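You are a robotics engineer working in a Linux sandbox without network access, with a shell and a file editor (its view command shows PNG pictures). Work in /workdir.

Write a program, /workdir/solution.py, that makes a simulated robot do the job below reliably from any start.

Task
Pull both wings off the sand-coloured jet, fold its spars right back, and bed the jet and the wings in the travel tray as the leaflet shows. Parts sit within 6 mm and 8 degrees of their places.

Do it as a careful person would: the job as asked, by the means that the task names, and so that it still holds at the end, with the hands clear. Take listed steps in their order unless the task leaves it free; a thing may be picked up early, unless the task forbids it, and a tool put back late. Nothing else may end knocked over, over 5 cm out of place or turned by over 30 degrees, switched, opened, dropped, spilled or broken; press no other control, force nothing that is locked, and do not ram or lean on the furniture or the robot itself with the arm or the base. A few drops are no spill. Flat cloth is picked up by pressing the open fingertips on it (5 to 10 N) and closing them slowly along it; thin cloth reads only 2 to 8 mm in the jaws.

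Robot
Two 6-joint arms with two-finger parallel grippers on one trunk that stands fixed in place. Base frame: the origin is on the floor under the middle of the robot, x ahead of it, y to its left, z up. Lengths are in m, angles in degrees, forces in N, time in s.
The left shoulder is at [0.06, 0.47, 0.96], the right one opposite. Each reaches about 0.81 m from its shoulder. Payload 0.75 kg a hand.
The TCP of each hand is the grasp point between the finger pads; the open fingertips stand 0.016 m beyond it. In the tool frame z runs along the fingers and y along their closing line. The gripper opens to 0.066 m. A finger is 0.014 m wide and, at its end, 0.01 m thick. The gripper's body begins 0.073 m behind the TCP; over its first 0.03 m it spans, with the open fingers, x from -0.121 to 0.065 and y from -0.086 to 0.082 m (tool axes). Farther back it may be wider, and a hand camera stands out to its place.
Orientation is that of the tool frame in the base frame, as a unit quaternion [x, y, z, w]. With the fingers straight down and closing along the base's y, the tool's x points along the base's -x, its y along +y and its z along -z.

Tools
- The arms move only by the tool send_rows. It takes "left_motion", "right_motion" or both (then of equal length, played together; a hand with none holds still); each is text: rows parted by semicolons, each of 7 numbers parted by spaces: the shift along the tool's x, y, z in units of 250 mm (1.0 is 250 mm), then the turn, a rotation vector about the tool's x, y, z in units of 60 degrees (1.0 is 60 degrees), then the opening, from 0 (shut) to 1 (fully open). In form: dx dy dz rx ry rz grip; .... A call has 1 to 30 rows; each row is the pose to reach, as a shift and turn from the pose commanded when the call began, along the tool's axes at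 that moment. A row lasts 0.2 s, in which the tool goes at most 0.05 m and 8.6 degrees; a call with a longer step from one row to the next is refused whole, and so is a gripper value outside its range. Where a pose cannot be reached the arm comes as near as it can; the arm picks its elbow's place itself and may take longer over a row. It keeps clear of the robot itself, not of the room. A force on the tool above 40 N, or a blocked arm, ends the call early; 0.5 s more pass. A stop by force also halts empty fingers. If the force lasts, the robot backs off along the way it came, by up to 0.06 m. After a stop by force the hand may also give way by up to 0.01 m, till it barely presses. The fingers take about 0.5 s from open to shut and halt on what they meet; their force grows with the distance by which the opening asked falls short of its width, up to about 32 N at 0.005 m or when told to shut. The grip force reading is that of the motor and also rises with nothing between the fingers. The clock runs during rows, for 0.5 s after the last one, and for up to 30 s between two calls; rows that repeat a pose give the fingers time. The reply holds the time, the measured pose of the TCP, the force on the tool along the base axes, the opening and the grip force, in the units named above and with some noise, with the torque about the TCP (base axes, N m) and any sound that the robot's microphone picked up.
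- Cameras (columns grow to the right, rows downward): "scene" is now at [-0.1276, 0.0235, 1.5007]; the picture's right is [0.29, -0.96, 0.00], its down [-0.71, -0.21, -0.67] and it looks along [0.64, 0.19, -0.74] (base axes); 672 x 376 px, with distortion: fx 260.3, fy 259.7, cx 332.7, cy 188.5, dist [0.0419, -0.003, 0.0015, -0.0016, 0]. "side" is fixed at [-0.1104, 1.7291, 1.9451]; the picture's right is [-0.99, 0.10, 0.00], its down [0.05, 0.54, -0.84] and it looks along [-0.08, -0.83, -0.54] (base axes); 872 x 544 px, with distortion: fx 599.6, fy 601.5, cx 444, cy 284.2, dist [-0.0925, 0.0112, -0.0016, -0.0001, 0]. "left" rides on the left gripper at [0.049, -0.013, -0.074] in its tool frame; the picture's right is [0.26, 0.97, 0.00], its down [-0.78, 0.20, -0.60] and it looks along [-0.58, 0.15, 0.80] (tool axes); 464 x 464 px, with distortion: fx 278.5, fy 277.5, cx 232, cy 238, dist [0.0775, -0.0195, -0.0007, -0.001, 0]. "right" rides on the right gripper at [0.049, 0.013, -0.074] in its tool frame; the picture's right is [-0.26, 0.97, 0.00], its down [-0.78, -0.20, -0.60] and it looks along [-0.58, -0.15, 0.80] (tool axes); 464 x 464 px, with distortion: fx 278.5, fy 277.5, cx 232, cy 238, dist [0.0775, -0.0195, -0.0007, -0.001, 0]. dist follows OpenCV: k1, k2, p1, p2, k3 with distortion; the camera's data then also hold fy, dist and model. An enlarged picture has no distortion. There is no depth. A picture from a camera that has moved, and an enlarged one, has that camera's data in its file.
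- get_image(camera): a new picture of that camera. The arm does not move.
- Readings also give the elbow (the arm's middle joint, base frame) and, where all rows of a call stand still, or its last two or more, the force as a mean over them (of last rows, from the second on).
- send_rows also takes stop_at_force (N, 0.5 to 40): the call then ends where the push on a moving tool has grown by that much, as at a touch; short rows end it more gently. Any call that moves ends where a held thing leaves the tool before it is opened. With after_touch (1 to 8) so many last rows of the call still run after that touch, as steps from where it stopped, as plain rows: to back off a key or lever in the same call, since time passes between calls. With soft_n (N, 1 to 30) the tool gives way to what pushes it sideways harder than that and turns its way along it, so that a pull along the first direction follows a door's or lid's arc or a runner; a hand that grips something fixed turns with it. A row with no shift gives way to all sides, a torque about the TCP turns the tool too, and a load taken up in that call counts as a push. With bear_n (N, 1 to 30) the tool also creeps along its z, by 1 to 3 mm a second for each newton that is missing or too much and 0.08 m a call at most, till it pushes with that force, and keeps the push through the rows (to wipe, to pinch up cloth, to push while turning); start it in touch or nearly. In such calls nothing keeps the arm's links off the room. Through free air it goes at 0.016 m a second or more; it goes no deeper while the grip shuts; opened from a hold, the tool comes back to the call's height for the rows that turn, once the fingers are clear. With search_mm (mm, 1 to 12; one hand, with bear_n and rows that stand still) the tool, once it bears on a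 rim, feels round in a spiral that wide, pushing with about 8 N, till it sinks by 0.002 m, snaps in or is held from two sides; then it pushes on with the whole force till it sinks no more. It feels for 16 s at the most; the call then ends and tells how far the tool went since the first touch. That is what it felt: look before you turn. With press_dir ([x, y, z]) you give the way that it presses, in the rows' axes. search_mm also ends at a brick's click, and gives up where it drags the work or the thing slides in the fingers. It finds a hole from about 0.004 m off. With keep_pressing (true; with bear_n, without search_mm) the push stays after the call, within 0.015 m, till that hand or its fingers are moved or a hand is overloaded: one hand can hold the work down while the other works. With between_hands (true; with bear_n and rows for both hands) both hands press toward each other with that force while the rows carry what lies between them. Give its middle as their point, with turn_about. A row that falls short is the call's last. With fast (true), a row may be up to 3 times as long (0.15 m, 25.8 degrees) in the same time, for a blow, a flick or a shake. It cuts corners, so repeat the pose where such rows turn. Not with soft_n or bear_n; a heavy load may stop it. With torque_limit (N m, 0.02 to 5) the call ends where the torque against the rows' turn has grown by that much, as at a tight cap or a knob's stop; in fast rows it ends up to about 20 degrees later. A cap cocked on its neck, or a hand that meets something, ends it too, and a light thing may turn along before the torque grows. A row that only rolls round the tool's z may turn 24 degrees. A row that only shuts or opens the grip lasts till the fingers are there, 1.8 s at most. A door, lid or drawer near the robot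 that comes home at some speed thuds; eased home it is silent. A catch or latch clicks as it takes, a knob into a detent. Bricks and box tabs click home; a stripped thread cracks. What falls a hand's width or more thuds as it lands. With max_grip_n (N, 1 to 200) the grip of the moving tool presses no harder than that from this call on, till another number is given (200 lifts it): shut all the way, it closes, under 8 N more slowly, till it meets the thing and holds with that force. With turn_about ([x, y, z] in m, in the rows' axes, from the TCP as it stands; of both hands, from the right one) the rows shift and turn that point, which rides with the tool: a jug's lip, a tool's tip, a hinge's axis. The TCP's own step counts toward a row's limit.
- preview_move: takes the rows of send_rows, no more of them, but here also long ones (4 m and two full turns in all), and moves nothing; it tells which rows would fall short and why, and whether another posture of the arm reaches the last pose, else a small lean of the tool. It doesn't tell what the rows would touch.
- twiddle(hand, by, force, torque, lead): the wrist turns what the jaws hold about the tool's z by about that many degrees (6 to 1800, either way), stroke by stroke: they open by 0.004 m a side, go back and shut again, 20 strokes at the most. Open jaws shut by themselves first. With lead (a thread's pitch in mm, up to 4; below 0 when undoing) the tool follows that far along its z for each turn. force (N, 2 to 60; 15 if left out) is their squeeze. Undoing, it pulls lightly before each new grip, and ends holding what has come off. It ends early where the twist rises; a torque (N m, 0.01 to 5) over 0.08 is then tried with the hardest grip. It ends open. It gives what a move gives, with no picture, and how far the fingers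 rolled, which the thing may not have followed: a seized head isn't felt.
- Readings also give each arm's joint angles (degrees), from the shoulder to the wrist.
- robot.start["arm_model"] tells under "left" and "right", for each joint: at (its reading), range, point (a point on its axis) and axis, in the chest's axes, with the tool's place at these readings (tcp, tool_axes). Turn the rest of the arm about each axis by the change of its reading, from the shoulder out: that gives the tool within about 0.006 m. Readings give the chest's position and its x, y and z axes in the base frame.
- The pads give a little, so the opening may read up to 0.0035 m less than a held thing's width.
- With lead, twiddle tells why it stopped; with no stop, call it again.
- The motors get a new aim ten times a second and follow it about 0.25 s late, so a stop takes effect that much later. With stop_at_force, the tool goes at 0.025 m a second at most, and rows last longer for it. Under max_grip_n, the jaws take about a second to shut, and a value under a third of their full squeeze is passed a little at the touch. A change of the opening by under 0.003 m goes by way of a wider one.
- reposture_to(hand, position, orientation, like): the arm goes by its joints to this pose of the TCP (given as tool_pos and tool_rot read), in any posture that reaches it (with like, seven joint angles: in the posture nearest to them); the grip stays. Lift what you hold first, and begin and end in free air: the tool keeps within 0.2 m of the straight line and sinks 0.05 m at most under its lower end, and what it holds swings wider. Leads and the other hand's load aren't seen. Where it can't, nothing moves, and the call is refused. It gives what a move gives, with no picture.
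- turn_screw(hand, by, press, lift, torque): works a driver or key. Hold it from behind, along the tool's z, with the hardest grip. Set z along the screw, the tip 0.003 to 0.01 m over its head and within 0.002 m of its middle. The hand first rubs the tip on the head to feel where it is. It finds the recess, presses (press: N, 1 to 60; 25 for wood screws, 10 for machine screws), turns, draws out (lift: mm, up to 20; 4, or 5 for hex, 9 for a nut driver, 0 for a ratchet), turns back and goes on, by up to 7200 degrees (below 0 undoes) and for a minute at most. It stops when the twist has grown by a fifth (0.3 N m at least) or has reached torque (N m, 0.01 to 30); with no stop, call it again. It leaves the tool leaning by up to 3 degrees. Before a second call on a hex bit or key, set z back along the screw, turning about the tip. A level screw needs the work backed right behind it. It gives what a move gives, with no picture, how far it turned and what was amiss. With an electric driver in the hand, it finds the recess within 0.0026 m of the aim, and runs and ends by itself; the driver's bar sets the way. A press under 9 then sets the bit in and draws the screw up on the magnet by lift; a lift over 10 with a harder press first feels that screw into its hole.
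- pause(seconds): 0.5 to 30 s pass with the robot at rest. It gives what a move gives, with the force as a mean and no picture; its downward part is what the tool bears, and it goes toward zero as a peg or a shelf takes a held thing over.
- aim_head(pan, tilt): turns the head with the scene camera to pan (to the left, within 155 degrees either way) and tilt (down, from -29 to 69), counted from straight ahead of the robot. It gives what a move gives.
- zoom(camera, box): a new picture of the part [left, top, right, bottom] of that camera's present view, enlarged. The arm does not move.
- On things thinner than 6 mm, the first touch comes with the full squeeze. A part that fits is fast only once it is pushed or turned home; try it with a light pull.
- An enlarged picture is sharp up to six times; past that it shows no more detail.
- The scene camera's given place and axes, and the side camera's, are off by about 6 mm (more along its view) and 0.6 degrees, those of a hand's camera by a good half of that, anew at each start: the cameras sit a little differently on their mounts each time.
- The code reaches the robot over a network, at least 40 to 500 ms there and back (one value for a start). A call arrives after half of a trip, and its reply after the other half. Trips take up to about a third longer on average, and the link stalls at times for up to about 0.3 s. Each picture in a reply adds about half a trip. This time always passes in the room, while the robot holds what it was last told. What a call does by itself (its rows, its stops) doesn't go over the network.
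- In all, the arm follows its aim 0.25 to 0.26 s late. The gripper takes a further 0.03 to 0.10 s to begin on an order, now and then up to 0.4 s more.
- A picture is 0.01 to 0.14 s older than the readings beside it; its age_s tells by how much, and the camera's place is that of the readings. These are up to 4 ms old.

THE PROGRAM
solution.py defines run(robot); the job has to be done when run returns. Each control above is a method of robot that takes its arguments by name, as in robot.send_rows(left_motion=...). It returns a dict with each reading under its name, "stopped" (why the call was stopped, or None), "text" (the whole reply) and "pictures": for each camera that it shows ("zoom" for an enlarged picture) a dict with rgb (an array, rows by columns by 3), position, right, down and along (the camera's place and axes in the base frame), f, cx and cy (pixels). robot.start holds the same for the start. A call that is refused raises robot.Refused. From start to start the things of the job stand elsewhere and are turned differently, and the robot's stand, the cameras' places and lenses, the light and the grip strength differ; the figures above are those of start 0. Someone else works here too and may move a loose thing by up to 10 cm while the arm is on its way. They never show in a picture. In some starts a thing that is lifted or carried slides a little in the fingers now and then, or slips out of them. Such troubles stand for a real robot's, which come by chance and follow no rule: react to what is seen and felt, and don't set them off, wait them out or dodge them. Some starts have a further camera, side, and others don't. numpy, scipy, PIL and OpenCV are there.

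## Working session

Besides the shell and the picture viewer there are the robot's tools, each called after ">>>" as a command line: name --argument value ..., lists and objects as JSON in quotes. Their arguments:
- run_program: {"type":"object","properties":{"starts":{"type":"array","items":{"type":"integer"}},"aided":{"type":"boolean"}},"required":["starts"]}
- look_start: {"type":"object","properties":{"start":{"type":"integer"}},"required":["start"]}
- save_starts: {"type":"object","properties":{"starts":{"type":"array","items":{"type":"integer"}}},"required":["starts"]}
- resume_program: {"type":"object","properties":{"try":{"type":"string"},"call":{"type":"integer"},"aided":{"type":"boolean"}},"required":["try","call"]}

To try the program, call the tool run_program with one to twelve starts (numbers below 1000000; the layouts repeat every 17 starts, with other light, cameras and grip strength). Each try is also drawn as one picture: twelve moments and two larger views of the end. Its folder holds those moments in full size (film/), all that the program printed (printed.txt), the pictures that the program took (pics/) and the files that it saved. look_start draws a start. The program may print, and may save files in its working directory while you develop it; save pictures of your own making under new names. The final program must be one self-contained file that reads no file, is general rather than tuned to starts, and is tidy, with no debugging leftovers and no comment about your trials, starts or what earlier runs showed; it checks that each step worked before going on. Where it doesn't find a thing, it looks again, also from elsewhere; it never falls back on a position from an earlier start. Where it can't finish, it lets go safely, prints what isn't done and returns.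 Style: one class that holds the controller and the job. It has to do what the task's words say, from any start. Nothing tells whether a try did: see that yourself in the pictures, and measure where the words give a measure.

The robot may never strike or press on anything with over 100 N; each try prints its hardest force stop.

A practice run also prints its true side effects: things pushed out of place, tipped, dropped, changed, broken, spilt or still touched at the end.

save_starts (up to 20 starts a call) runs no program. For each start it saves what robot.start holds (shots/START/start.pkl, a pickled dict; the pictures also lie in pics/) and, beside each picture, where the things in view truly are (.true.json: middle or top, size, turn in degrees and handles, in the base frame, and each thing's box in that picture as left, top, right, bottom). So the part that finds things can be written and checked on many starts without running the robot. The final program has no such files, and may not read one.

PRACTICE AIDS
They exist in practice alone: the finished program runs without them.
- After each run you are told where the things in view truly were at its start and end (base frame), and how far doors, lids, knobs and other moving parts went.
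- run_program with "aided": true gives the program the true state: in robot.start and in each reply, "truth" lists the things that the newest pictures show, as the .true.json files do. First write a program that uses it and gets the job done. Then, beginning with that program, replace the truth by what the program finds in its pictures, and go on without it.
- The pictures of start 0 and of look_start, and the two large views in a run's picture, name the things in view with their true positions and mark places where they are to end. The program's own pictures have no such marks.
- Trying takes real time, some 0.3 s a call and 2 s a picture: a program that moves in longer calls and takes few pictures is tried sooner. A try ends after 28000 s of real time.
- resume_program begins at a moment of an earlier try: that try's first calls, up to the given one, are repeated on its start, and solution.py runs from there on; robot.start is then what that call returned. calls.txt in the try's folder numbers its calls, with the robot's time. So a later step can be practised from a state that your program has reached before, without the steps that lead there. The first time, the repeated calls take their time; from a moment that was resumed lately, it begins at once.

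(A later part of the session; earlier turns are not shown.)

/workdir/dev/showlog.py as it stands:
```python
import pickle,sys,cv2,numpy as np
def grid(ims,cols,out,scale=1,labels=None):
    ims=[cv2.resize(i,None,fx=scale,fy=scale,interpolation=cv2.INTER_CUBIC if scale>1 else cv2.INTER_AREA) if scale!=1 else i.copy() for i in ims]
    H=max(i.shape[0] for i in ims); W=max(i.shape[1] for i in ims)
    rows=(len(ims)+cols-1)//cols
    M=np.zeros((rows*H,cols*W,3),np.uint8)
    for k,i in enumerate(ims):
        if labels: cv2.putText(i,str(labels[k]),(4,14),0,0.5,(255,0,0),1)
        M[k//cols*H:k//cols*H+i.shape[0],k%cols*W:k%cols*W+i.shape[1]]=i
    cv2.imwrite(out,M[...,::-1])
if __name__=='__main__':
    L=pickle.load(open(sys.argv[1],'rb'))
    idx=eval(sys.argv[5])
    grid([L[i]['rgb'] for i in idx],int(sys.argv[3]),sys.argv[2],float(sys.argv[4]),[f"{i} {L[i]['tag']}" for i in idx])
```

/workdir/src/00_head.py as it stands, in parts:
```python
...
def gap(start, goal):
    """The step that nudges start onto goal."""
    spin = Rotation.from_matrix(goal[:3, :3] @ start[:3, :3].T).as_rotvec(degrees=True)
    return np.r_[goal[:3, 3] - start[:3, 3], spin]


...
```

View /workdir/v/a.png

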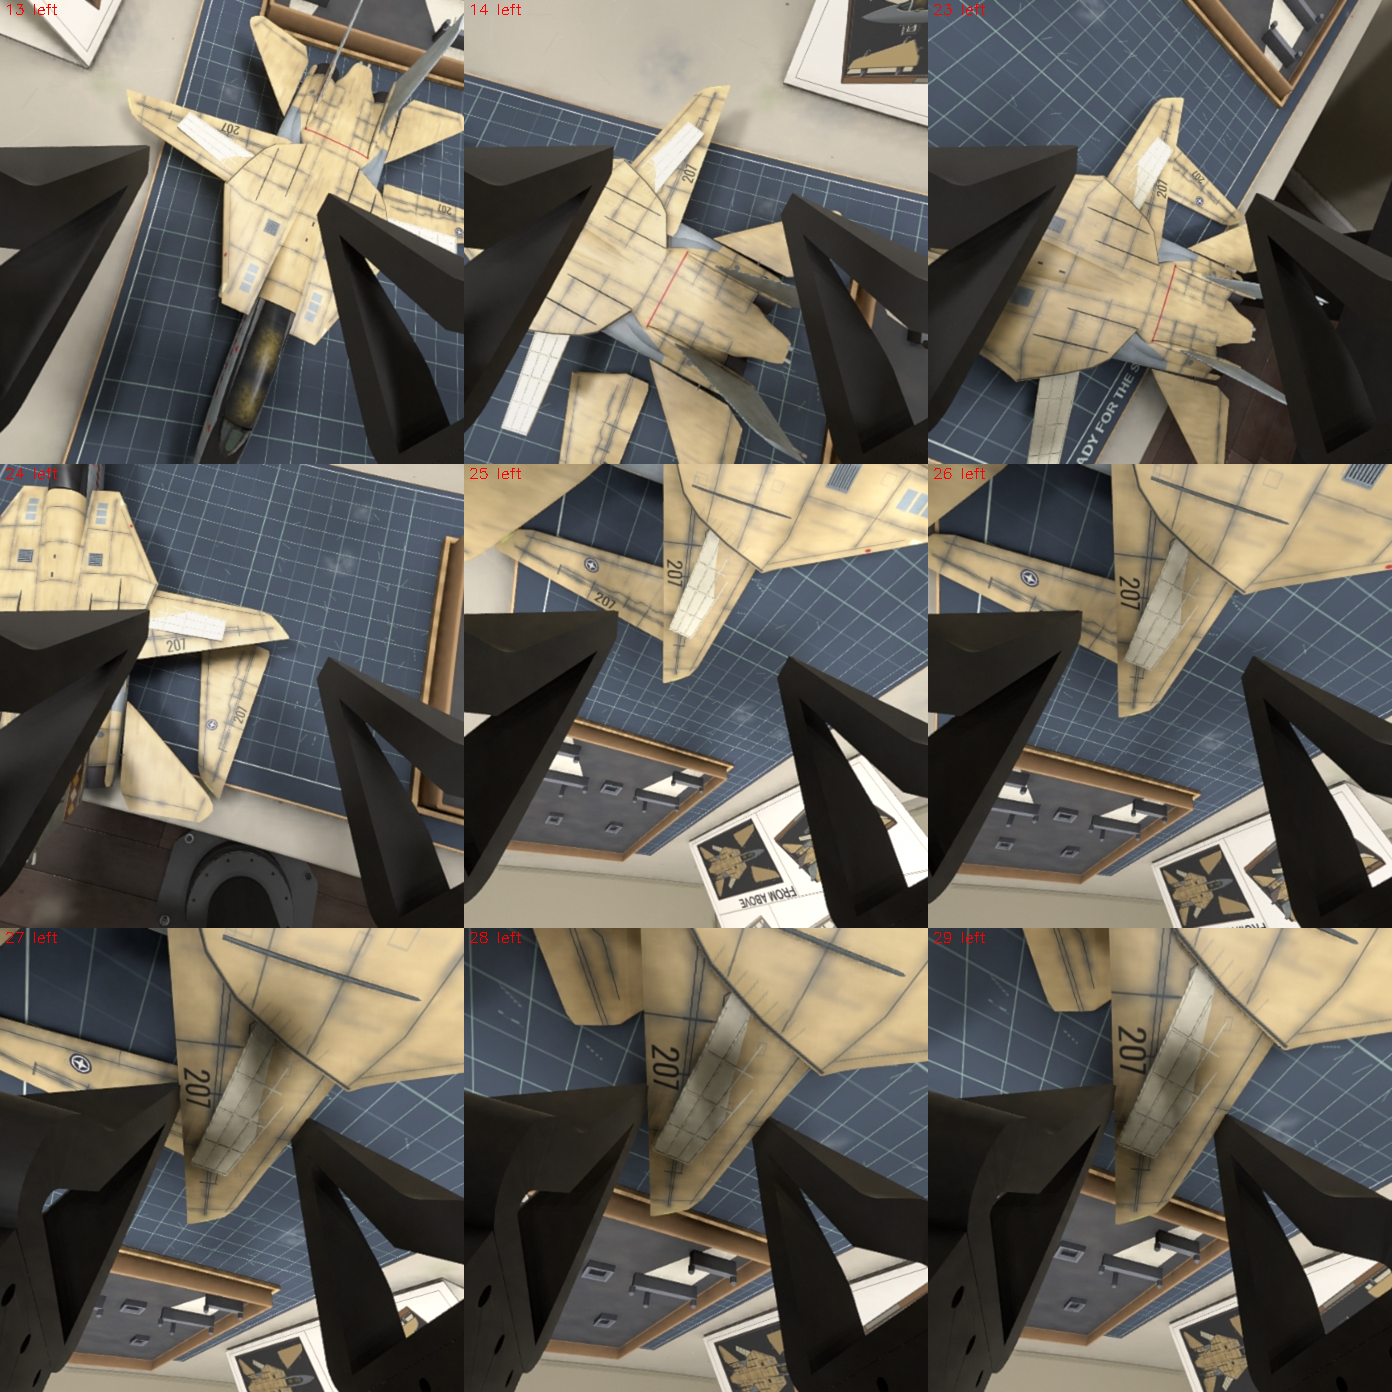

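```bash
cd /workdir && cut -c1-175 runs/026_start2/res.txt | grep -v " view " | grep -v "= tray" | sed -n 4,400p | awk '/SURVEY/{print;next} /= jet/{next} {print}' | sed -n 1,175p
```

```text
[ 30    99s] SURVEY .
[ 34   105s]     = port wing [-110.2  161.2    2.9] h-5.8 t0.1 | err [-0.2  0.2 -0.1] dh0.2 tt0 level1 sc0.91 w4.69
[ 34   105s]     = starboard wing [130.  168.9   3. ] h1.1 t0.1 | err [-0.  -0.1  0. ] dh0.1 tt0 level1 sc0.84 w4.38
[ 34   105s]     = spars {-1: np.float64(0.0), 1: np.float64(0.0)} [0.0, 0.0] ['the port spar is not folded', 'the starboard spar is not folded', 'the jet is not in its bed', 
[ 34   105s] FOLD -1
[ 37   117s]   follow 0.90 n41 step[ 0.3  0.1 -0.2  0.1 -0.1 -0.2] jet [-11.8 235.8  -0.1] h9.2 t0.2 | err [ 0.  -0.3 -0.1] dh-0.8 tt0
[ 38   119s]   jaws 0.0 -> 0.0 gf 20.5 tool [-114.   196.6  123.9] F[ 0.4 -0.6 -0.4]
[ 39   122s]   settle [-112.8  197.1   73.4] x1 miss [-0.1 -0.1  0.4  0.   0.2 -0.2] F[-1.3  0.6 -0.7]
[ 40   124s]   settle [-112.8  197.1   55.4] x1 miss [-0.6  0.9 -0.4  0.1  0.2  0.2] F[-1.   1.1 -1. ]
[ 42   132s] SURVEY .
[ 47   141s]     = port wing [-110.   161.4    2.5] h-5.6 t0.0 | err [ 0.   0.4 -0.5] dh0.4 tt0 level1 sc0.91 w2.45
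[ 47   141s]     = starboard wing [130.9 169.3   2.5] h1.1 t0.1 | err [ 0.9  0.3 -0.5] dh0.1 tt0 level1 sc0.82 w1.82
[ 47   141s]     = spars {-1: np.float64(46.5), 1: np.float64(0.0)} [45.8, 0.0] ['the starboard spar is not folded', 'the jet is not in its bed', 'the port wing is not in its 
[ 47   141s] FOLD 1
[ 50   153s]   follow 0.97 n191 step[-0.3 -0.2  0.3 -0.1 -0.1 -0.1] jet [-12.  235.7  -0.1] h9.5 t0.2 | err [-0.1 -0.3 -0.1] dh-0.5 tt0
[ 51   155s]   jaws 0.0 -> 0.1 gf 20.4 tool [ 63.3 246.  116.9] F[ 3.3 -1.8 -0.4]
[ 53   159s]   settle [ 89.6 234.7  72.9] x2 miss [ 0.5 -0.9  0.2 -0.2 -0.2  0. ] F[ 1.1 -0.2 -1. ]
[ 55   163s]   settle [ 89.6 234.7  54.9] x2 miss [ 0.3 -0.6 -0.2  0.1 -0.1 -0.2] F[-0.2 -0.1 -0.9]
[ 57   171s] SURVEY .
[ 62   182s]     = port wing [-110.1  161.4    2.5] h-5.6 t0.0 | err [-0.1  0.4 -0.5] dh0.4 tt0 level1 sc0.90 w2.44
[ 62   182s]     = starboard wing [130.5 169.2   2.5] h1.3 t0.1 | err [ 0.5  0.2 -0.5] dh0.3 tt0 level1 sc0.86 w1.46
[ 62   182s]     = spars {-1: np.float64(46.5), 1: np.float64(47.5)} [45.8, 48.0] ['the jet is not in its bed', 'the port wing is not in its bed', 'the starboard wing is not i
[ 62   182s] STOW jet
[ 62   182s]   plan jet left (0, -1, -20, 1) -> [-80. 180.   0.] h-60 t0 0.1s
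[ 62   182s]   PICK left jet (0, -1, -20, 1)
[ 64   190s]     follow 0.96 n104 step[-0.3  0.2  0.3  0.   0.1  0.1] jet [-11.8 235.7  -0.1] h8.7 t0.1 | err [ 0.2  0.6 -0.1] dh-0.3 tt0
[ 65   192s]     settle [-24.5  91.4  95.3] x1 miss [-0.4  0.  -0.6  0.3  0.2 -0.2] F[0.3 0.3 0.1]
[ 66   192s]     follow 0.96 n61 step[-0.4  0.   0.1 -0.  -0.1  0.1] jet [-12.2 235.7   0.1] h8.8 t0.1 | err [-0.3  0.7  0.1] dh-0.2 tt0
[ 69   198s]     settle [-20.8  84.1  74. ] x3 miss [ 0.2  0.2 -0.1 -0.1 -0.1  0.3] F[-1.4  0.6  0.2]
[ 73   204s]     settle [-18.7  80.3  62.8] x4 miss [-0.   0.4  0.7  0.1  0.1 -0.2] F[-0.9  0.7 -0.4]
[ 74   206s]     jaws 0.0 -> 2.0 gf 25.7 tool [-18.4  80.9  63.6] F[0.6 1.1 0.4]
[ 74   206s]   SET_JET_DOWN left .
[ 74   206s]     LIFT left 20
[ 76   208s]       follow 0.91 n22 step[-4.3 -0.1 11.8 -0.3  0.6  0.4] jet [-16.4 235.6  11.8] h9.2 t0.5 | err [-0.  -0.1 -0.2] dh0.2 tt0
[ 78   210s]     follow 0.93 n23 step[ 1.7 -1.7  8.  -0.1  0.4 -0.1] jet [-14.8 233.9  19.8] h9.1 t0.9 | err [-0.  -0.7 -0.2] dh0.1 tt0
[ 80   214s]     follow 0.94 n26 step[-16.9  -5.1  -1.3  -0.   -1.5 -34.4] jet [-31.6 228.8  18.5] h-25.3 t0.5 | err [-1.  -1.  -0.5] dh-0.3 tt1
[ 82   218s]     follow 0.99 n28 step[-50.7 -49.4  -0.5   0.3   1.1 -34.2] jet [-82.3 179.4  17.9] h-59.5 t0.7 | err [-1.7 -0.7 -0.1] dh-0.5 tt1
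[ 83   221s]     settle [-227.7  129.5   67. ] x1 miss [ 0.7 -0.1 -1.2  0.1  0.   0.5] F[-0.8  0.7 -2.5]
[ 84   223s]     RELEASE left 60
[ 85   224s]       jaws 22.0 -> 21.9 gf 0.1 tool [-226.8  128.5   63. ] F[-0.6 -0.1 -0.6]
[ 87   228s] SURVEY .
[ 98   264s]     = starboard wing [130.1 169.3   2.6] h1.2 t0.2 | err [ 0.1  0.3 -0.4] dh0.2 tt0 level1 sc0.85 w3.14
[ 98   264s]     = spars {-1: np.float64(46.0), 1: np.float64(48.5)} [45.8, 48.0] ['the jet is not in its bed', 'the port wing is not in its bed', 'the starboard wing is not i
[ 98   264s] STOW jet
[ 98   264s]   plan jet right (0, 1, 35, -1) -> [ -19.8 -214.9    7. ] h-0 t0 0.2s
[101   280s]   PICK right jet (0, 1, 35, -1)
[104   288s]     follow 0.87 n125 step[ 1.4  0.3 -1.  -0.2 -0.2 -0.2] jet [-79.8 179.8  -1.2] h-60.1 t0.2 | err [-0.9  0.9 -1.2] dh-0.1 tt0
[105   290s]     settle [-207.3   68.    88.3] x1 miss [ 0.5 -1.4 -1.1 -0.5  0.1 -0.2] F[-0.9 -2.7 -0.5]
[106   290s]     follow 0.85 n64 step[ 1.4 -0.7 -0.  -0.1 -0.2 -0.3] jet [-78.5 179.1  -1.2] h-60.4 t0.4 | err [ 0.3  0.3 -1.2] dh-0.4 tt0
[108   294s]     settle [-196.4   76.7   69.5] x2 miss [-0.2  0.8 -0.2  0.2  0.   0.2] F[ 1.2  3.8 -0.7]
[109   296s]     settle [-191.    81.1   59.8] x1 miss [-0.3  1.1  0.1  0.1  0.  -0.2] F[ 1.2  0.2 -0.1]
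[110   297s]     jaws 0.0 -> 2.1 gf 25.8 tool [-191.1   82.2   60.1] F[0.8 2.2 0. ]
[110   297s]   SET_JET_DOWN right .
[110   297s]     LIFT right 20
[112   299s]       follow 0.85 n27 step[ 0.4 -3.1 12.7  0.3 -1.1 -0.9] jet [-78.1 175.9  11.4] h-61.2 t1.4 | err [ 0.7 -0.1 -2.6] dh-0.2 tt2
[115   302s]     follow 0.94 n268 step[-3.9  0.  26.  -0.5  1.5  1.2] jet [-82.1 175.9  37.4] h-60.1 t0.5 | err [-1.   0.4 -0.6] dh-0.1 tt0
[118   307s]     follow 0.94 n288 step[  28.5 -122.4    1.2    0.2    0.7   21.1] jet [-53.5  53.5  38.6] h-38.9 t0.8 | err [-1.  -1.1  0.6] dh0.1 tt1
[121   312s]     follow 0.93 n282 step[  18.7 -140.6    3.4   -0.6   -0.7   21.5] jet [-34.8 -87.1  42. ] h-17.4 t1.1 | err [-1.1 -1.1  1. ] dh-0.4 tt1
[124   317s]     follow 0.88 n277 step[  15.1 -132.1    0.6    0.4    1.    17.6] jet [ -19.7 -219.1   42.6] h0.2 t0.8 | err [-0.4 -1.5  0.6] dh0.2 tt1
[125   317s]     HOVER right . 14 1.5
[131   328s]       settle [   9.4 -359.    83.9] x6 miss [-0.5 -0.1 -0.7 -0.2  0.2 -0.1] F[-0.5  0.  -3.4]
[133   328s]       follow 0.90 n282 step[ -0.2   3.9 -22.7   0.5   0.1  -0.4] jet [ -19.9 -215.3   19.9] h-0.2 t0.5 | err [-1.5 -1.1  1.9] dh-0.2 tt0
[136   334s]     settle [   9.5 -358.8   72.6] x3 miss [-0.2 -0.4 -1.2 -0.1 -0.  -0. ] F[-0.9  0.1 -3.1]
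[137   335s]     RELEASE right 60
[138   337s]       jaws 22.1 -> 22.0 gf 0.0 tool [  10.3 -358.6   71.9] F[-4.2  0.1 -1. ]
[140   341s] SURVEY .
[152   380s]     = port wing [-112.   160.9    2.7] h-2.1 t0.1 | err [-0.  -0.1 -0.3] dh-0.1 tt0 level1 sc0.88 w7.60
[152   380s]     = starboard wing [130.5 169.3   2.6] h1.1 t0.2 | err [ 0.5  0.3 -0.4] dh0.1 tt0 level1 sc0.84 w2.65
[152   380s]     = spars {-1: np.float64(46.5), 1: np.float64(48.0)} [45.8, 48.0] ['the port wing is not in its bed', 'the starboard wing is not in its bed']
[152   380s] STOW port wing
[152   380s]   plan port wing left (-1, -8, -15, -1) -> [-120.    80.     2.5] h-105 t0 3.0s
[152   380s]   PICK left port wing (-1, -8, -15, -1)
[154   390s]     follow 0.85 n129 step[-0.3  0.2  0.1 -0.  -0.1  0.1] port wing [-112.3  161.1    2.9] h-2.1 t0.3 | err [-0.3  0.1 -0.1] dh-0.1 tt0
[155   392s]     settle [-117.7  151.8   50.7] x1 miss [-0.2 -0.1 -0.   0.   0.2  0.1] F[ 0.3 -0.4 -0.4]
[156   392s]     follow 0.90 n133 step[ 0.1  0.1 -0.  -0.  -0.1  0. ] port wing [-112.1  161.1    2.9] h-2.1 t0.3 | err [-0.1  0.1 -0.1] dh-0.1 tt0
[157   394s]     settle [-111.7  152.8   28.5] x1 miss [-0.7  0.4 -0.8  0.2  0.   0. ] F[-1.7  1.  -0.7]
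[159   400s]     jaws 0.0 -> 21.1 gf 17.0 tool [-99.1 158.2  22. ] F[-1.9  4.3 12.2]
[159   400s]     !! Trouble the fingers missed the port wing
[159   400s] RECOVER
[159   400s]   RELEASE left
[160   401s]     jaws 28.1 -> 28.6 gf 1.3 tool [-100.7  154.6   21.5] F[-1.3  2.4  4.3]
[162   405s] SURVEY .
[174   442s]     = port wing [-106.5  155.9    2.7] h-12.5 t0.1 | err [-0.5 -0.1 -0.3] dh-0.5 tt0 level1 sc0.87 w7.51
[174   442s]     = starboard wing [130.5 169.3   2.6] h1.1 t0.2 | err [ 0.5  1.3 -0.4] dh0.1 tt0 level1 sc0.83 w2.64
[174   442s]     = spars {-1: np.float64(46.5), 1: np.float64(48.0)} [45.8, 48.0] ['the port wing is not in its bed', 'the starboard wing is not in its bed']
[174   442s] STOW port wing
[174   442s]   plan port wing left (-1, -8, -15, 1) -> [-120.    80.     2.5] h-105 t0 2.1s
[174   442s]   PICK left port wing (-1, -8, -15, 1)
[177   460s]     follow 0.90 n130 step[-0.1  0.1  0.1  0.  -0.5 -0.1] port wing [-106.6  156.     2.9] h-12.5 t0.6 | err [-0.6  0.  -0.1] dh-0.5 tt0
[178   462s]     settle [-114.   147.8   50.6] x1 miss [-0.9  0.3 -0.7  0.2  0.2 -0. ] F[-1.4  1.3  0.4]
[179   462s]     follow 0.93 n129 step[-0.   0.1 -0.2 -0.1 -0.3 -0. ] port wing [-106.6  156.1    2.7] h-12.6 t0.9 | err [-0.6  0.1 -0.3] dh-0.6 tt0
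[180   464s]     settle [-108.   147.9   28.3] x1 miss [-0.3  0.9 -0.2  0.1  0.   0. ] F[-1.9  1.9 -0.1]
[182   473s]     jaws 0.0 -> 31.4 gf 17.6 tool [-98.3 149.6  18.9] F[-2.4  3.6 10.1]
[182   473s]     !! Trouble the fingers missed the port wing
[182   473s] RECOVER
[182   473s]   RELEASE left
[183   474s]     jaws 38.4 -> 38.4 gf 0.0 tool [-100.7  146.4   18.3] F[-0.4  0.5  2.4]
[185   478s] SURVEY .
[196   511s]     = port wing [-93.8 153.1   2.8] h-30.1 t0.1 | err [-0.8  0.1 -0.2] dh-0.1 tt0 level1 sc0.87 w7.37
[196   511s]     = starboard wing [130.5 169.2   2.6] h1.1 t0.2 | err [ 0.5  1.2 -0.4] dh0.1 tt0 level1 sc0.84 w2.73
[196   511s]     = spars {-1: np.float64(46.5), 1: np.float64(48.0)} [45.8, 48.0] ['the port wing is not in its bed', 'the starboard wing is not in its bed']
[196   511s] STOW port wing
[196   511s]   plan port wing left (-1, 5, -15, 1) -> [-120.    80.     2.5] h-105 t0 2.0s
[196   511s]   PICK left port wing (-1, 5, -15, 1)
[199   526s]     follow 0.90 n138 step[-0.2  0.   0.1 -0.1 -0.5 -0.1] port wing [-94.  153.2   2.9] h-30.2 t0.6 | err [-1.   0.2 -0.1] dh-0.2 tt0
[200   528s]     settle [-116.1  151.7   50.5] x1 miss [0.6 0.7 0.2 0.1 0.2 0.4] F[ 0.2  0.7 -0.7]
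[201   528s]     follow 0.92 n140 step[ 0.2  0.  -0.2 -0.1 -0.2  0. ] port wing [-93.8 153.2   2.7] h-30.2 t0.9 | err [-0.8  0.2 -0.3] dh-0.2 tt0
[202   531s]     settle [-110.2  149.8   28.1] x1 miss [-0.2 -0.7 -0.4 -0.1  0.  -0.1] F[ 0.7 -1.6 -1.1]
[204   535s]     jaws 0.0 -> 20.9 gf 13.4 tool [-97.1 151.8  20.2] F[ 0.3  2.8 11.1]
[204   535s]     !! Trouble the fingers missed the port wing
[204   535s] RECOVER
[204   535s]   RELEASE left
[205   536s]     jaws 27.9 -> 27.3 gf 0.1 tool [-96.6 153.9  20.9] F[1.3 2.3 4.9]
[207   540s] SURVEY .
[218   573s]     = port wing [-94.5 148.    2.8] h-39.9 t0.1 | err [-0.5 -0.  -0.2] dh0.1 tt0 level1 sc0.87 w7.28
[218   573s]     = starboard wing [130.6 169.2   2.5] h1.1 t0.2 | err [ 0.6  1.2 -0.5] dh0.1 tt0 level1 sc0.83 w2.66
[218   573s]     = spars {-1: np.float64(46.5), 1: np.float64(48.0)} [45.8, 48.0] ['the port wing is not in its bed', 'the starboard wing is not in its bed']
[218   573s] STOW port wing
[218   573s]   plan port wing left (-1, 5, 0, 1) -> [-120.    80.     2.5] h-105 t0 2.0s
[218   573s]   PICK left port wing (-1, 5, 0, 1)
[221   588s]     follow 0.90 n137 step[-0.1  0.  -0.  -0.2 -0.3 -0. ] port wing [-94.6 148.    2.8] h-39.9 t0.5 | err [-0.6  0.  -0.2] dh0.1 tt0
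[222   590s]     settle [-105.   144.1   50.9] x1 miss [-0.7  0.4 -0.4  0.2  0.2 -0.1] F[-2.7  1.5  0.1]
[223   590s]     follow 0.92 n140 step[ 0.1  0.1 -0.2 -0.2 -0.2  0. ] port wing [-94.6 148.1   2.6] h-39.9 t0.8 | err [-0.6  0.1 -0.4] dh0.1 tt0
[224   593s]     settle [-104.8  144.2   27.7] x1 miss [ 0.  -0.1 -0.7  0.2 -0.  -0. ] F[ 0.6 -1.4 -0.9]
[226   597s]     jaws 0.0 -> 42.7 gf 17.7 tool [-103.   143.9   16.5] F[-3.9  2.8  1.7]
[226   597s]   LIFT left 30
[228   599s]     follow 0.89 n111 step[-0.   2.6 26.5 -0.7 -0.3 -0. ] port wing [-94.6 150.7  29.1] h-40.0 t1.5 | err [-0.6  0.7  0.1] dh0.0 tt0
[228   599s]   SET_WING_DOWN left .
[230   604s]     follow 0.84 n106 step[-28.7 -72.4  10.7   1.5   0.6 -65.4] port wing [-123.3   78.4   39.8] h-105.3 t0.4 | err [-0.3  0.4 -1.2] dh-0.3 tt1
[231   607s]     settle [-129.3   85.    28.4] x1 miss [-1.1 -0.3 -0.1  0.   0.  -0.1] F[ 0.8 -0.9 -0.2]
[232   609s]     settle [-129.3   85.    16.9] x1 miss [ 0.3 -0.6 -0.7 -0.1 -0.1  0. ] F[-1.5  1.2 -0.7]
[232   609s]     RELEASE left
[233   610s]       jaws 49.6 -> 49.7 gf 0.0 tool [-129.    84.5   16.4] F[-0.6  0.9 -0.9]
[237   614s]     follow 0.86 n230 step[-1.5 -1.6  0.8  0.2 -0.1  0.4] port wing [-121.2   77.8    3.1] h-104.6 t0.2 | err [-1.2 -0.2  0.1] dh0.4 tt0
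[237   614s] SURVEY .
[241   622s]     = port wing [-120.7   77.9    2.6] h-104.5 t0.3 | err [-0.7 -0.1 -0.4] dh0.5 tt0 level1 sc0.86 w3.49
[241   622s]     = starboard wing [130.6 169.2   2.6] h1.1 t0.2 | err [ 0.6  1.2 -0.4] dh0.1 tt0 level1 sc0.83 w2.64
[241   622s]     = spars {-1: np.float64(46.5), 1: np.float64(48.0)} [45.8, 48.0] ['the port wing is not in its bed', 'the starboard wing is not in its bed']
[241   622s] STOW starboard wing
[241   622s]   !! NoWay no way was found to move the starboard wing
[241   622s] DRAG port wing
[244   636s]   follow 0.84 n125 step[-1.   0.1  0.2 -0.3 -0.1 -0.1] port wing [-121.7   78.     2.7] h-104.6 t0.5 | err [-1.7 -0.  -0.3] dh0.4 tt0
[245   639s]   jaws 0.0 -> 0.0 gf 20.3 tool [-123.3  105.3   93.5] F[-0.6  0.7 -0.1]
[246   642s]   settle [-122.5  105.    39.6] x1 miss [ 0.2  1.1 -1.3  0.2  0.2 -0. ] F[ 0.8 -0.3 -0.8]
[248   651s] SURVEY .
[260   693s]     = port wing [-82.3 112.6   2.9] h-104.9 t0.1 | err [-1.3  0.6 -0.1] dh0.1 tt0 level1 sc0.84 w7.13
[260   693s]     = starboard wing [130.6 169.2   2.6] h1.1 t0.2 | err [ 0.6  1.2 -0.4] dh0.1 tt0 level1 sc0.83 w2.65
[260   693s]     = spars {-1: np.float64(46.5), 1: np.float64(48.0)} [45.8, 48.0] ['the port wing is not in its bed', 'the starboard wing is not in its bed']
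[260   693s] STOW starboard wing
[260   693s]   !! NoWay no way was found to move the starboard wing
[260   693s] DRAG port wing
[264   716s]   follow 0.77 n90 step[-0.1 -0.  -0.2 -0.1  0.1 -0. ] port wing [-82.4 112.6   2.8] h-104.9 t0.2 | err [-1.4  0.6 -0.2] dh0.1 tt0
[265   719s]   jaws 0.0 -> 0.1 gf 9.5 tool [-96.9 148.7  91.9] F[-1.2  1.1 -1.2]
[267   723s]   settle [-84.7 138.3  41.7] x2 miss [ 0.8 -0.5  0.7 -0.1 -0.1 -0.1] F[ 2.  -0.9  0.2]
[269   732s] SURVEY .
[280   765s]     = port wing [-26.3 119.9   2.9] h-105.3 t0.1 | err [-0.3 -0.1 -0.1] dh-0.3 tt0 level1 sc0.82 w6.93
[280   765s]     = starboard wing [130.5 169.2   2.6] h1.1 t0.2 | err [ 0.5  1.2 -0.4] dh0.1 tt0 level1 sc0.84 w2.99
[280   765s]     = spars {-1: np.float64(46.5), 1: np.float64(48.0)} [45.8, 48.0] ['the port wing is not in its bed', 'the starboard wing is not in its bed']
[280   765s] STOW starboard wing
[280   765s]   plan starboard wing left (1, -30, 33, -1) -> [-120.   100.     2.5] h-90 t0 3.2s
[280   765s]   PICK left starboard wing (1, -30, 33, -1)
[282   775s]     follow 0.92 n114 step[-0.4  0.   0.8 -0.2  0.2 -0.1] starboard wing [130.1 169.2   3.4] h1.0 t0.1 | err [0.1 1.2 0.4] dh0.0 tt0
[283   777s]     settle [ 72.8 171.7  46.3] x1 miss [-0.7 -0.5 -0.9  0.1  0.  -0. ] F[-0.4  0.4  0.9]
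[284   777s]     follow 0.92 n112 step[-0.   0.1  0.  -0.1  0.1 -0.1] starboard wing [130.1 169.3   3.4] h1.0 t0.3 | err [0.1 1.3 0.4] dh-0.0 tt0
[286   781s]     settle [ 85.2 169.5  27.1] x2 miss [ 0.2 -0.1 -0.  -0.1  0.   0.1] F[ 1.3 -0.9 -0.6]
[288   785s]     jaws 0.0 -> 53.6 gf 17.7 tool [ 95.3 168.9  20.3] F[-1.2  1.2  3.6]
[288   785s]   LIFT left 30
[290   788s]     follow 0.86 n102 step[ 0.4  2.4 26.2 -1.2  0.1  0.2] starboard wing [130.5 171.6  29.6] h1.1 t1.5 | err [-0.5  0.6 -0.4] dh0.1 tt0
[290   788s]   SET_WING_DOWN left .
[295   810s]     follow 0.82 n96 step[-252.   -71.7   13.4    0.2   -1.7  -91.2] starboard wing [-121.5   99.9   43.1] h-90.1 t0.8 | err [-1.5  0.9  0.1] dh-0.1 tt2
[296   812s]     settle [-122.1  136.4   31.1] x1 miss [ 1.  -1.5 -0.   0.  -0.  -0.3] F[ 0.3 -0.1  0.7]
[297   814s]     settle [-122.1  136.4   19.6] x1 miss [ 1.2  0.2  1.3 -0.   0.   0.1] F[ 0.5 -0.5 -0.2]
[297   814s]     RELEASE left
[298   816s]       jaws 60.6 -> 60.5 gf 0.1 tool [-120.7  136.7   20.6] F[ 0.6  0.3 -0.6]
[302   820s]     follow 0.88 n246 step[-0.4 -0.3 -0.1 -0.1 -0.8  0.5] starboard wing [-119.2   99.8    4.1] h-89.4 t0.8 | err [-1.2  0.8  1.1] dh0.6 tt0
```

```bash
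cd /workdir && cat > dev/t44.py <<'E'
from lib import *
run=sys.argv[1]; M=pickle.load(open(f'/workdir/runs/{run}/moves.pkl','rb'))
for a in sys.argv[2:]:
    n=int(a)
    for m in M:
        if n-2<=m['n']<=n+1: print(m['n'],m['arm'],'rows',m['rows'],'aim',m['A'][:3,3],'read',m['R'][:3,3],'gap',gap(m['A'],m['R']),'F',m['F'],'q',m['read'].round(0))
    print()
E
cd dev; python3 t44.py 026_start2 159 182 204 226 288 403; python3 t44.py 026_start11 290 320; sed -n 150,162p ../runs/026_start2/calls.txt | cut -c1-260
```

```text
157 left rows 7 aim [444.19 146.53 787.51] read [439.4 151.  776.2] gap [ -4.79   4.47 -11.31   1.18   1.13   0.11] F [-1.7  1.  -0.7] q [-45.  38.  91.  19.  44. 115.]
158 left rows 9 aim [447.79 146.62 771.23] read [444.4 148.9 767.3] gap [-3.39  2.28 -3.93  0.84  0.66  0.06] F [-4.   3.2  8.7] q [-45.  40.  90.  19.  43. 114.]
159 left rows 2 aim [447.79 146.62 771.23] read [452.7 155.7 770.4] gap [ 4.91  9.08 -0.83  0.34  0.14  1.38] F [-1.9  4.3 12.2] q [-44.  39.  90.  19.  42. 114.]
160 left rows 2 aim [447.79 146.62 771.23] read [451.  152.2 769.9] gap [ 3.21  5.58 -1.33  0.11  0.26  0.53] F [-1.3  2.4  4.3] q [-44.  40.  90.  19.  42. 115.]

180 left rows 7 aim [457.07 142.54 790.11] read [452.3 147.5 778.7] gap [ -4.77   4.96 -11.41   1.02   1.05   0.1 ] F [-1.9  1.9 -0.1] q [-44.  38.  90.  17.  42. -52.]
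181 left rows 9 aim [460.7  141.87 773.68] read [457.9 144.4 767.2] gap [-2.8   2.53 -6.48  0.69  0.73  0.18] F [-2.7  2.   4.2] q [-44.  40.  89.  17.  40. -53.]
182 left rows 2 aim [460.7  141.87 773.68] read [462.2 148.3 769.5] gap [ 1.5   6.43 -4.18  0.6   0.39  0.75] F [-2.4  3.6 10.1] q [-43.  40.  89.  17.  40. -53.]
183 left rows 2 aim [460.7  141.87 773.68] read [459.8 145.1 768.9] gap [-0.9   3.23 -4.78  0.55  0.38  0.28] F [-0.4  0.5  2.4] q [-43.  40.  89.  17.  40. -53.]

202 left rows 7 aim [454.05 142.86 789.27] read [449.8 146.3 778.1] gap [ -4.25   3.44 -11.17   0.79   1.03   0.12] F [ 0.7 -1.6 -1.1] q [-42.  37.  93.  11.  37. -30.]
203 left rows 9 aim [457.46 141.79 772.92] read [453.9 143.7 766.8] gap [-3.56  1.91 -6.12  0.75  0.69 -0.25] F [-2.8  3.   3.7] q [-42.  39.  92.  12.  35. -30.]
204 left rows 2 aim [457.46 141.79 772.92] read [463.1 149.  770.6] gap [ 5.64  7.21 -2.32  0.32 -0.02  1.  ] F [ 0.3  2.8 11.1] q [-41.  39.  92.  12.  35. -30.]
205 left rows 2 aim [457.46 141.79 772.92] read [463.6 151.1 771.3] gap [ 6.14  9.31 -1.62  0.36  0.2   0.99] F [1.3 2.3 4.9] q [-41.  39.  92.  12.  35. -30.]

224 left rows 7 aim [459.38 137.23 788.74] read [454.9 141.  776.4] gap [ -4.48   3.77 -12.34   1.     1.05   0.09] F [ 0.6 -1.4 -0.9] q [-40.  45.  75.   1.  59. -10.]
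225 left rows 9 aim [459.88 137.01 772.  ] read [455.8 140.6 766. ] gap [-4.08  3.59 -6.    0.88  0.98  0.3 ] F [-3.5  2.5  2.8] q [-40.  46.  75.   1.  58. -10.]
226 left rows 2 aim [459.88 137.01 772.  ] read [456.7 140.7 765.9] gap [-3.18  3.69 -6.1   0.85  0.87  0.08] F [-3.9  2.8  1.7] q [-40.  46.  75.   1.  58. -10.]
227 left rows 10 aim [461.12 137.43 807.87] read [456.4 142.5 792.7] gap [ -4.72   5.07 -15.17   1.32   1.51   0.08] F [-1.6  0.2 -0.7] q [-40.  44.  75.   1.  62. -10.]

286 left rows 5 aim [641.36 164.5  790.7 ] read [635.8 167.5 773.2] gap [ -5.56   3.   -17.5    0.81   1.59   0.05] F [ 1.3 -0.9 -0.6] q [-31.  56.  61.  19.  34. 148.]
287 left rows 9 aim [648.02 163.12 775.78] read [644.8 164.6 766.6] gap [-3.22  1.48 -9.18  0.62  0.88 -0.09] F [-0.7 -1.   4.2] q [-31.  58.  58.  19.  34. 149.]
288 left rows 2 aim [648.02 163.12 775.78] read [645.8 166.9 766.4] gap [-2.22  3.78 -9.38  0.74  0.72 -0.18] F [-1.2  1.2  3.6] q [-31.  58.  58.  20.  34. 149.]
289 left rows 11 aim [651.03 164.39 814.16] read [646.1 168.1 793.1] gap [ -4.93   3.71 -21.06   1.05   1.77   0.26] F [ 1.7 -0.9 -1.2] q [-31.  56.  58.  19.  37. 150.]

401 left rows 5 aim [529.5  130.77 789.41] read [525.3 132.4 775.9] gap [ -4.2    1.63 -13.51   0.74   1.08   0.12] F [-0.6 -0.7 -0.3] q [ -32.   53.   61.  -15.   60. -110.]
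402 left rows 9 aim [529.32 127.72 772.84] read [527.2 131.3 766.2] gap [-2.12  3.58 -6.64  0.39  1.01  0.3 ] F [ 2.  -0.4  8.4] q [ -31.   55.   60.  -15.   59. -109.]
403 left rows 2 aim [529.32 127.72 772.84] read [529.5 129.8 769.8] gap [ 0.18  2.08 -3.04  0.12  0.44  0.21] F [-1.5  1.3  6.1] q [ -32.   54.   60.  -15.   59. -109.]
404 left rows 2 aim [529.32 127.72 772.84] read [529.3 129.5 769.5] gap [-0.02  1.78 -3.34  0.27  0.29  0.39] F [ 1.6 -1.1  5.4] q [ -32.   54.   60.  -15.   59. -110.]

288 left rows 5 aim [399.21 114.44 786.84] read [395.7 118.4 776.2] gap [ -3.51   3.96 -10.64   0.96   0.85   0.17] F [ 3.2 -2.1 -0.5] q [-51.  38.  90.  15.  47.  96.]
289 left rows 9 aim [402.99 115.09 770.48] read [401.  117.5 766.4] gap [-1.99  2.41 -4.08  0.83  0.46 -0.43] F [-3.4  3.   8.7] q [-50.  40.  90.  15.  46.  96.]
290 left rows 2 aim [402.99 115.09 770.48] read [404.3 119.4 768.5] gap [ 1.31  4.31 -1.98  0.37  0.14  1.17] F [-2.5  4.4 12.6] q [-50.  39.  90.  15.  46.  95.]
291 left rows 2 aim [402.99 115.09 770.48] read [403.2 118.  767.4] gap [ 0.21  2.91 -3.08  0.16  0.32  0.56] F [0.2 0.5 3.6] q [-50.  40.  90.  15.  45.  95.]

318 left rows 7 aim [409.73 110.27 787.87] read [405.7 114.3 776.8] gap [ -4.03   4.03 -11.07   1.13   1.11  -0.03] F [ 1.4 -0.3 -1.8] q [-50.  39.  90.  13.  45. -73.]
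319 left rows 9 aim [413.69 110.67 771.68] read [410.9 114.2 766.2] gap [-2.79  3.53 -5.48  0.84  0.76 -0.15] F [-2.1  1.3  3.7] q [-49.  40.  89.  14.  44. -73.]
320 left rows 2 aim [413.69 110.67 771.68] read [417.6 119.9 769.5] gap [ 3.91  9.23 -2.18  0.62  0.19  1.46] F [-2.8  6.2 11.6] q [-48.  40.  89.  15.  44. -74.]
321 left rows 2 aim [413.69 110.67 771.68] read [415.7 117.2 769.1] gap [ 2.01  6.53 -2.58  0.72  0.29  0.43] F [-2.4  2.9  4.5] q [-49.  40.  89.  14.  44. -74.]

150 376.0 s send_rows
151 379.8 s send_rows
152 379.8 s get_image
153 389.9 s send_rows
154 390.0 s get_image
155 392.2 s send_rows
156 392.2 s get_image
157 394.5 s send_rows
158 396.9 s send_rows
159 399.5 s send_rows
160 400.7 s send_rows
161 402.7 s send_rows
162 404.7 s send_rows
```

```bash
cd /workdir && grep -h -B6 -A1 "jaws 0.0 -> [1-6][0-9]" runs/026_start*/res.txt runs/02[2-5]*/res.txt | grep -E "PICK|jaws|missed" | cut -c1-140 | paste - - | head -60
```

```text
[ 87   283s]     jaws 0.0 -> 43.9 gf 17.5 tool [-65.  205.5  58.6] F[-1.5  0.2  3.5]	[126   424s]     jaws 0.0 -> 42.6 gf 17.9 tool [-54.3 135.   57.5] F[-1.1  1.6  0.2]
[170   573s]     jaws 0.0 -> 34.7 gf 18.0 tool [-35.2  16.7  58.5] F[2.9 1.9 1.3]	[211   727s]     jaws 0.0 -> 16.9 gf 18.1 tool [-16.4 -41.1  60. ] F[-3.1 -3.5  0.6]
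[211   727s]     !! Trouble the fingers missed the starboard wing	[476  1669s]     jaws 0.0 -> 42.0 gf 18.3 tool [-92.7 200.1  57.6] F[-0.1  0.   0.1]
[ 93   282s]     jaws 0.0 -> 40.3 gf 17.9 tool [ 41.6 448.5  53.4] F[-2.7  0.1 -0.5]	[290   858s]     jaws 0.0 -> 28.8 gf 17.7 tool [-101.   161.3   21.6] F[-2.5  4.4 12.6]
[290   858s]     !! Trouble the fingers missed the port wing	[320   970s]     jaws 0.0 -> 22.2 gf 18.4 tool [-94.3 158.5  21. ] F[-2.8  6.2 11.6]
[320   970s]     !! Trouble the fingers missed the port wing	[348  1067s]     jaws 0.0 -> 39.8 gf 19.1 tool [-105.7  150.5   16.6] F[-0.8  1.7  5.7]
[384  1173s]     jaws 0.0 -> 45.2 gf 19.4 tool [-129.    70.1   19. ] F[-0.6  0.   1.4]	[424  1277s]     jaws 0.0 -> 41.9 gf 17.7 tool [ 17.6 473.8  12.1] F[-2.4  2.3  8.2]
[449  1336s]     jaws 0.0 -> 40.9 gf 17.6 tool [-110.4   77.5   20.1] F[0.9 0.8 2.3]	[124   314s]     jaws 0.0 -> 48.1 gf 19.0 tool [105.7 167.3  16.1] F[0.9 0.9 4.1]
[150   368s]     jaws 0.0 -> 44.3 gf 19.1 tool [-130.8   51.9   17.1] F[-0.8 -1.9  1.6]	[186   434s]     jaws 0.0 -> 36.6 gf 18.9 tool [-137.3  177.9   16.2] F[-2.9  3.4  6.6]
[204   473s]   jaws 0.0 -> 51.5 gf 19.3 tool [-51.7 -31.6 272.9] F[-0.6  0.5 -0.5]	[236   548s]     jaws 0.0 -> 44.4 gf 19.6 tool [-119.8   68.7   16.2] F[ 0.3 -0.5  2.2]
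[ 51   138s]     jaws 0.0 -> 53.6 gf 19.4 tool [ 87.7 169.1  57.9] F[-1.3  2.1 -0.2]	[ 85   241s]     jaws 0.0 -> 44.8 gf 18.7 tool [-96.9 157.7  57.9] F[ 0.7 -1.3 -0.1]
[271   626s]     jaws 0.0 -> 45.2 gf 19.6 tool [ 98.5 304.9  19.5] F[-3.4  2.   3.5]	[297   682s]     jaws 0.0 -> 42.3 gf 18.7 tool [-117.5   58.6   20.2] F[1.1 3.4 6.4]
[371   823s]     jaws 0.0 -> 45.3 gf 18.3 tool [-50.3 388.1  16.6] F[-5.7  2.4 14.7]	[410   930s]     jaws 0.0 -> 40.7 gf 17.6 tool [-119.6   78.2   20.9] F[3.4 4.2 3.8]
[159   400s]     jaws 0.0 -> 21.1 gf 17.0 tool [-99.1 158.2  22. ] F[-1.9  4.3 12.2]	[159   400s]     !! Trouble the fingers missed the port wing
[182   473s]     jaws 0.0 -> 31.4 gf 17.6 tool [-98.3 149.6  18.9] F[-2.4  3.6 10.1]	[182   473s]     !! Trouble the fingers missed the port wing
[204   535s]     jaws 0.0 -> 20.9 gf 13.4 tool [-97.1 151.8  20.2] F[ 0.3  2.8 11.1]	[204   535s]     !! Trouble the fingers missed the port wing
[226   597s]     jaws 0.0 -> 42.7 gf 17.7 tool [-103.   143.9   16.5] F[-3.9  2.8  1.7]	[288   785s]     jaws 0.0 -> 53.6 gf 17.7 tool [ 95.3 168.9  20.3] F[-1.2  1.2  3.6]
[315   852s]     jaws 0.0 -> 43.1 gf 18.0 tool [-125.3  106.5   15.4] F[-4.1  3.9  1.2]	[343   913s]     jaws 0.0 -> 39.0 gf 18.0 tool [-111.9   97.8   17.7] F[-0.7 -0.6  0.6]
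[160   390s]     jaws 0.0 -> 44.2 gf 16.2 tool [-101.5  158.7   16.5] F[-2.3  2.1  8.4]	[185   453s]     jaws 0.0 -> 44.7 gf 16.7 tool [-126.2   68.4   17. ] F[-1.3 -2.7  0.8]
[234   547s]     jaws 0.0 -> 48.8 gf 16.0 tool [104.7 167.4  16. ] F[-2.   1.8  1.2]	[256   598s]     jaws 0.0 -> 44.0 gf 16.1 tool [-130.1   53.8   16.6] F[-0.6 -1.   2.5]
[112   306s]     jaws 0.0 -> 51.7 gf 2.4 tool [-110.   178.    16.8] F[0.  0.3 6.2]	[150   422s]     jaws 0.0 -> 43.3 gf 19.1 tool [-112.5   75.2   17.5] F[-0.5 -0.2  1.4]
[218   652s]     jaws 0.0 -> 50.3 gf 16.4 tool [142.  195.5  16.6] F[ 4.6 -2.2  0.3]	[246   743s]     jaws 0.0 -> 44.1 gf 19.4 tool [-129.9   51.1   17.2] F[0.9 1.  2.5]
```

```bash
cd /workdir && for f in runs/02[2-6]*/res.txt; do awk -v f=$(basename $(dirname $f)) '/PICK .* wing/{g=$0; sub(/.*PICK /,"",g); p=1} p&&/jaws 0.0/{j=$0; sub(/.*jaws 0.0 /,"",j); getline n; print f, g, j, (n~/missed/?"MISS":""); p=0}' $f; done | sed 's/ wing//; s/starboard/stbd/' | cut -c1-130
```

```text
022_start8 left port (-1, -8, 0, -1) -> 51.7 gf 2.4 tool [-110.   178.    16.8] F[0.  0.3 6.2] 
022_start8 right port (-1, -8, 18, -1) -> 43.3 gf 19.1 tool [-112.5   75.2   17.5] F[-0.5 -0.2  1.4] 
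022_start8 left stbd (1, -30, 25, 1) -> 50.3 gf 16.4 tool [142.  195.5  16.6] F[ 4.6 -2.2  0.3] 
022_start8 right stbd (1, -8, 18, 1) -> 44.1 gf 19.4 tool [-129.9   51.1   17.2] F[0.9 1.  2.5] 
026_start0 left stbd (1, -8, 10, 1) -> 43.9 gf 17.5 tool [-65.  205.5  58.6] F[-1.5  0.2  3.5] 
026_start0 left stbd (1, 5, 25, -1) -> 42.6 gf 17.9 tool [-54.3 135.   57.5] F[-1.1  1.6  0.2] 
026_start0 right stbd (1, 5, -30, 1) -> 34.7 gf 18.0 tool [-35.2  16.7  58.5] F[2.9 1.9 1.3] 
026_start0 right stbd (1, 5, -15, 1) -> 16.9 gf 18.1 tool [-16.4 -41.1  60. ] F[-3.1 -3.5  0.6] MISS
026_start0 left stbd (1, 5, 18, -1) -> 42.0 gf 18.3 tool [-92.7 200.1  57.6] F[-0.1  0.   0.1] 
026_start11 left stbd (1, 5, 0, 1) -> 40.3 gf 17.9 tool [ 41.6 448.5  53.4] F[-2.7  0.1 -0.5] 
026_start11 left port (-1, -8, -15, -1) -> 28.8 gf 17.7 tool [-101.   161.3   21.6] F[-2.5  4.4 12.6] MISS
026_start11 left port (-1, -8, -15, 1) -> 22.2 gf 18.4 tool [-94.3 158.5  21. ] F[-2.8  6.2 11.6] MISS
026_start11 left port (-1, 5, 0, -1) -> 39.8 gf 19.1 tool [-105.7  150.5   16.6] F[-0.8  1.7  5.7] 
026_start11 right port (-1, -8, 18, 1) -> 45.2 gf 19.4 tool [-129.    70.1   19. ] F[-0.6  0.   1.4] 
026_start11 left stbd (1, -8, -15, 1) -> 41.9 gf 17.7 tool [ 17.6 473.8  12.1] F[-2.4  2.3  8.2] 
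026_start11 right stbd (1, 5, 25, -1) -> 40.9 gf 17.6 tool [-110.4   77.5   20.1] F[0.9 0.8 2.3] 
026_start12 left stbd (1, -20, 25, 1) -> 48.1 gf 19.0 tool [105.7 167.3  16.1] F[0.9 0.9 4.1] 
026_start12 right stbd (1, -8, 18, 1) -> 44.3 gf 19.1 tool [-130.8   51.9   17.1] F[-0.8 -1.9  1.6] 
026_start12 left port (-1, 22, 0, -1) -> 36.6 gf 18.9 tool [-137.3  177.9   16.2] F[-2.9  3.4  6.6] 
026_start12 right port (-1, -8, 18, -1) -> 44.4 gf 19.6 tool [-119.8   68.7   16.2] F[ 0.3 -0.5  2.2] 
026_start16 left stbd (1, -30, 40, 1) -> 53.6 gf 19.4 tool [ 87.7 169.1  57.9] F[-1.3  2.1 -0.2] 
026_start16 left port (-1, -8, 0, -1) -> 44.8 gf 18.7 tool [-96.9 157.7  57.9] F[ 0.7 -1.3 -0.1] 
026_start16 left stbd (1, -8, 18, -1) -> 45.2 gf 19.6 tool [ 98.5 304.9  19.5] F[-3.4  2.   3.5] 
026_start16 right stbd (1, 5, 25, -1) -> 42.3 gf 18.7 tool [-117.5   58.6   20.2] F[1.1 3.4 6.4] 
026_start16 left port (-1, -8, 0, -1) -> 45.3 gf 18.3 tool [-50.3 388.1  16.6] F[-5.7  2.4 14.7] 
026_start16 right port (-1, 5, 25, 1) -> 40.7 gf 17.6 tool [-119.6   78.2   20.9] F[3.4 4.2 3.8] 
026_start2 left port (-1, -8, -15, -1) -> 21.1 gf 17.0 tool [-99.1 158.2  22. ] F[-1.9  4.3 12.2] MISS
026_start2 left port (-1, -8, -15, 1) -> 31.4 gf 17.6 tool [-98.3 149.6  18.9] F[-2.4  3.6 10.1] MISS
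026_start2 left port (-1, 5, -15, 1) -> 20.9 gf 13.4 tool [-97.1 151.8  20.2] F[ 0.3  2.8 11.1] MISS
026_start2 left port (-1, 5, 0, 1) -> 42.7 gf 17.7 tool [-103.   143.9   16.5] F[-3.9  2.8  1.7] 
026_start2 left stbd (1, -30, 33, -1) -> 53.6 gf 17.7 tool [ 95.3 168.9  20.3] F[-1.2  1.2  3.6] 
026_start2 left stbd (1, -8, 0, 1) -> 43.1 gf 18.0 tool [-125.3  106.5   15.4] F[-4.1  3.9  1.2] 
026_start2 right stbd (1, 5, 33, 1) -> 39.0 gf 18.0 tool [-111.9   97.8   17.7] F[-0.7 -0.6  0.6] 
026_start2 left port (-1, 5, -15, -1) -> 0.0 gf 12.6 tool [-24.8 127.2  22.7] F[-1.5  1.3  6.1] MISS
026_start4 left port (-1, -8, 0, -1) -> 44.2 gf 16.2 tool [-101.5  158.7   16.5] F[-2.3  2.1  8.4] 
026_start4 right port (-1, -8, 18, -1) -> 44.7 gf 16.7 tool [-126.2   68.4   17. ] F[-1.3 -2.7  0.8] 
026_start4 left stbd (1, -20, 25, 1) -> 48.8 gf 16.0 tool [104.7 167.4  16. ] F[-2.   1.8  1.2] 
026_start4 right stbd (1, -8, 18, 1) -> 44.0 gf 16.1 tool [-130.1   53.8   16.6] F[-0.6 -1.   2.5] 
```

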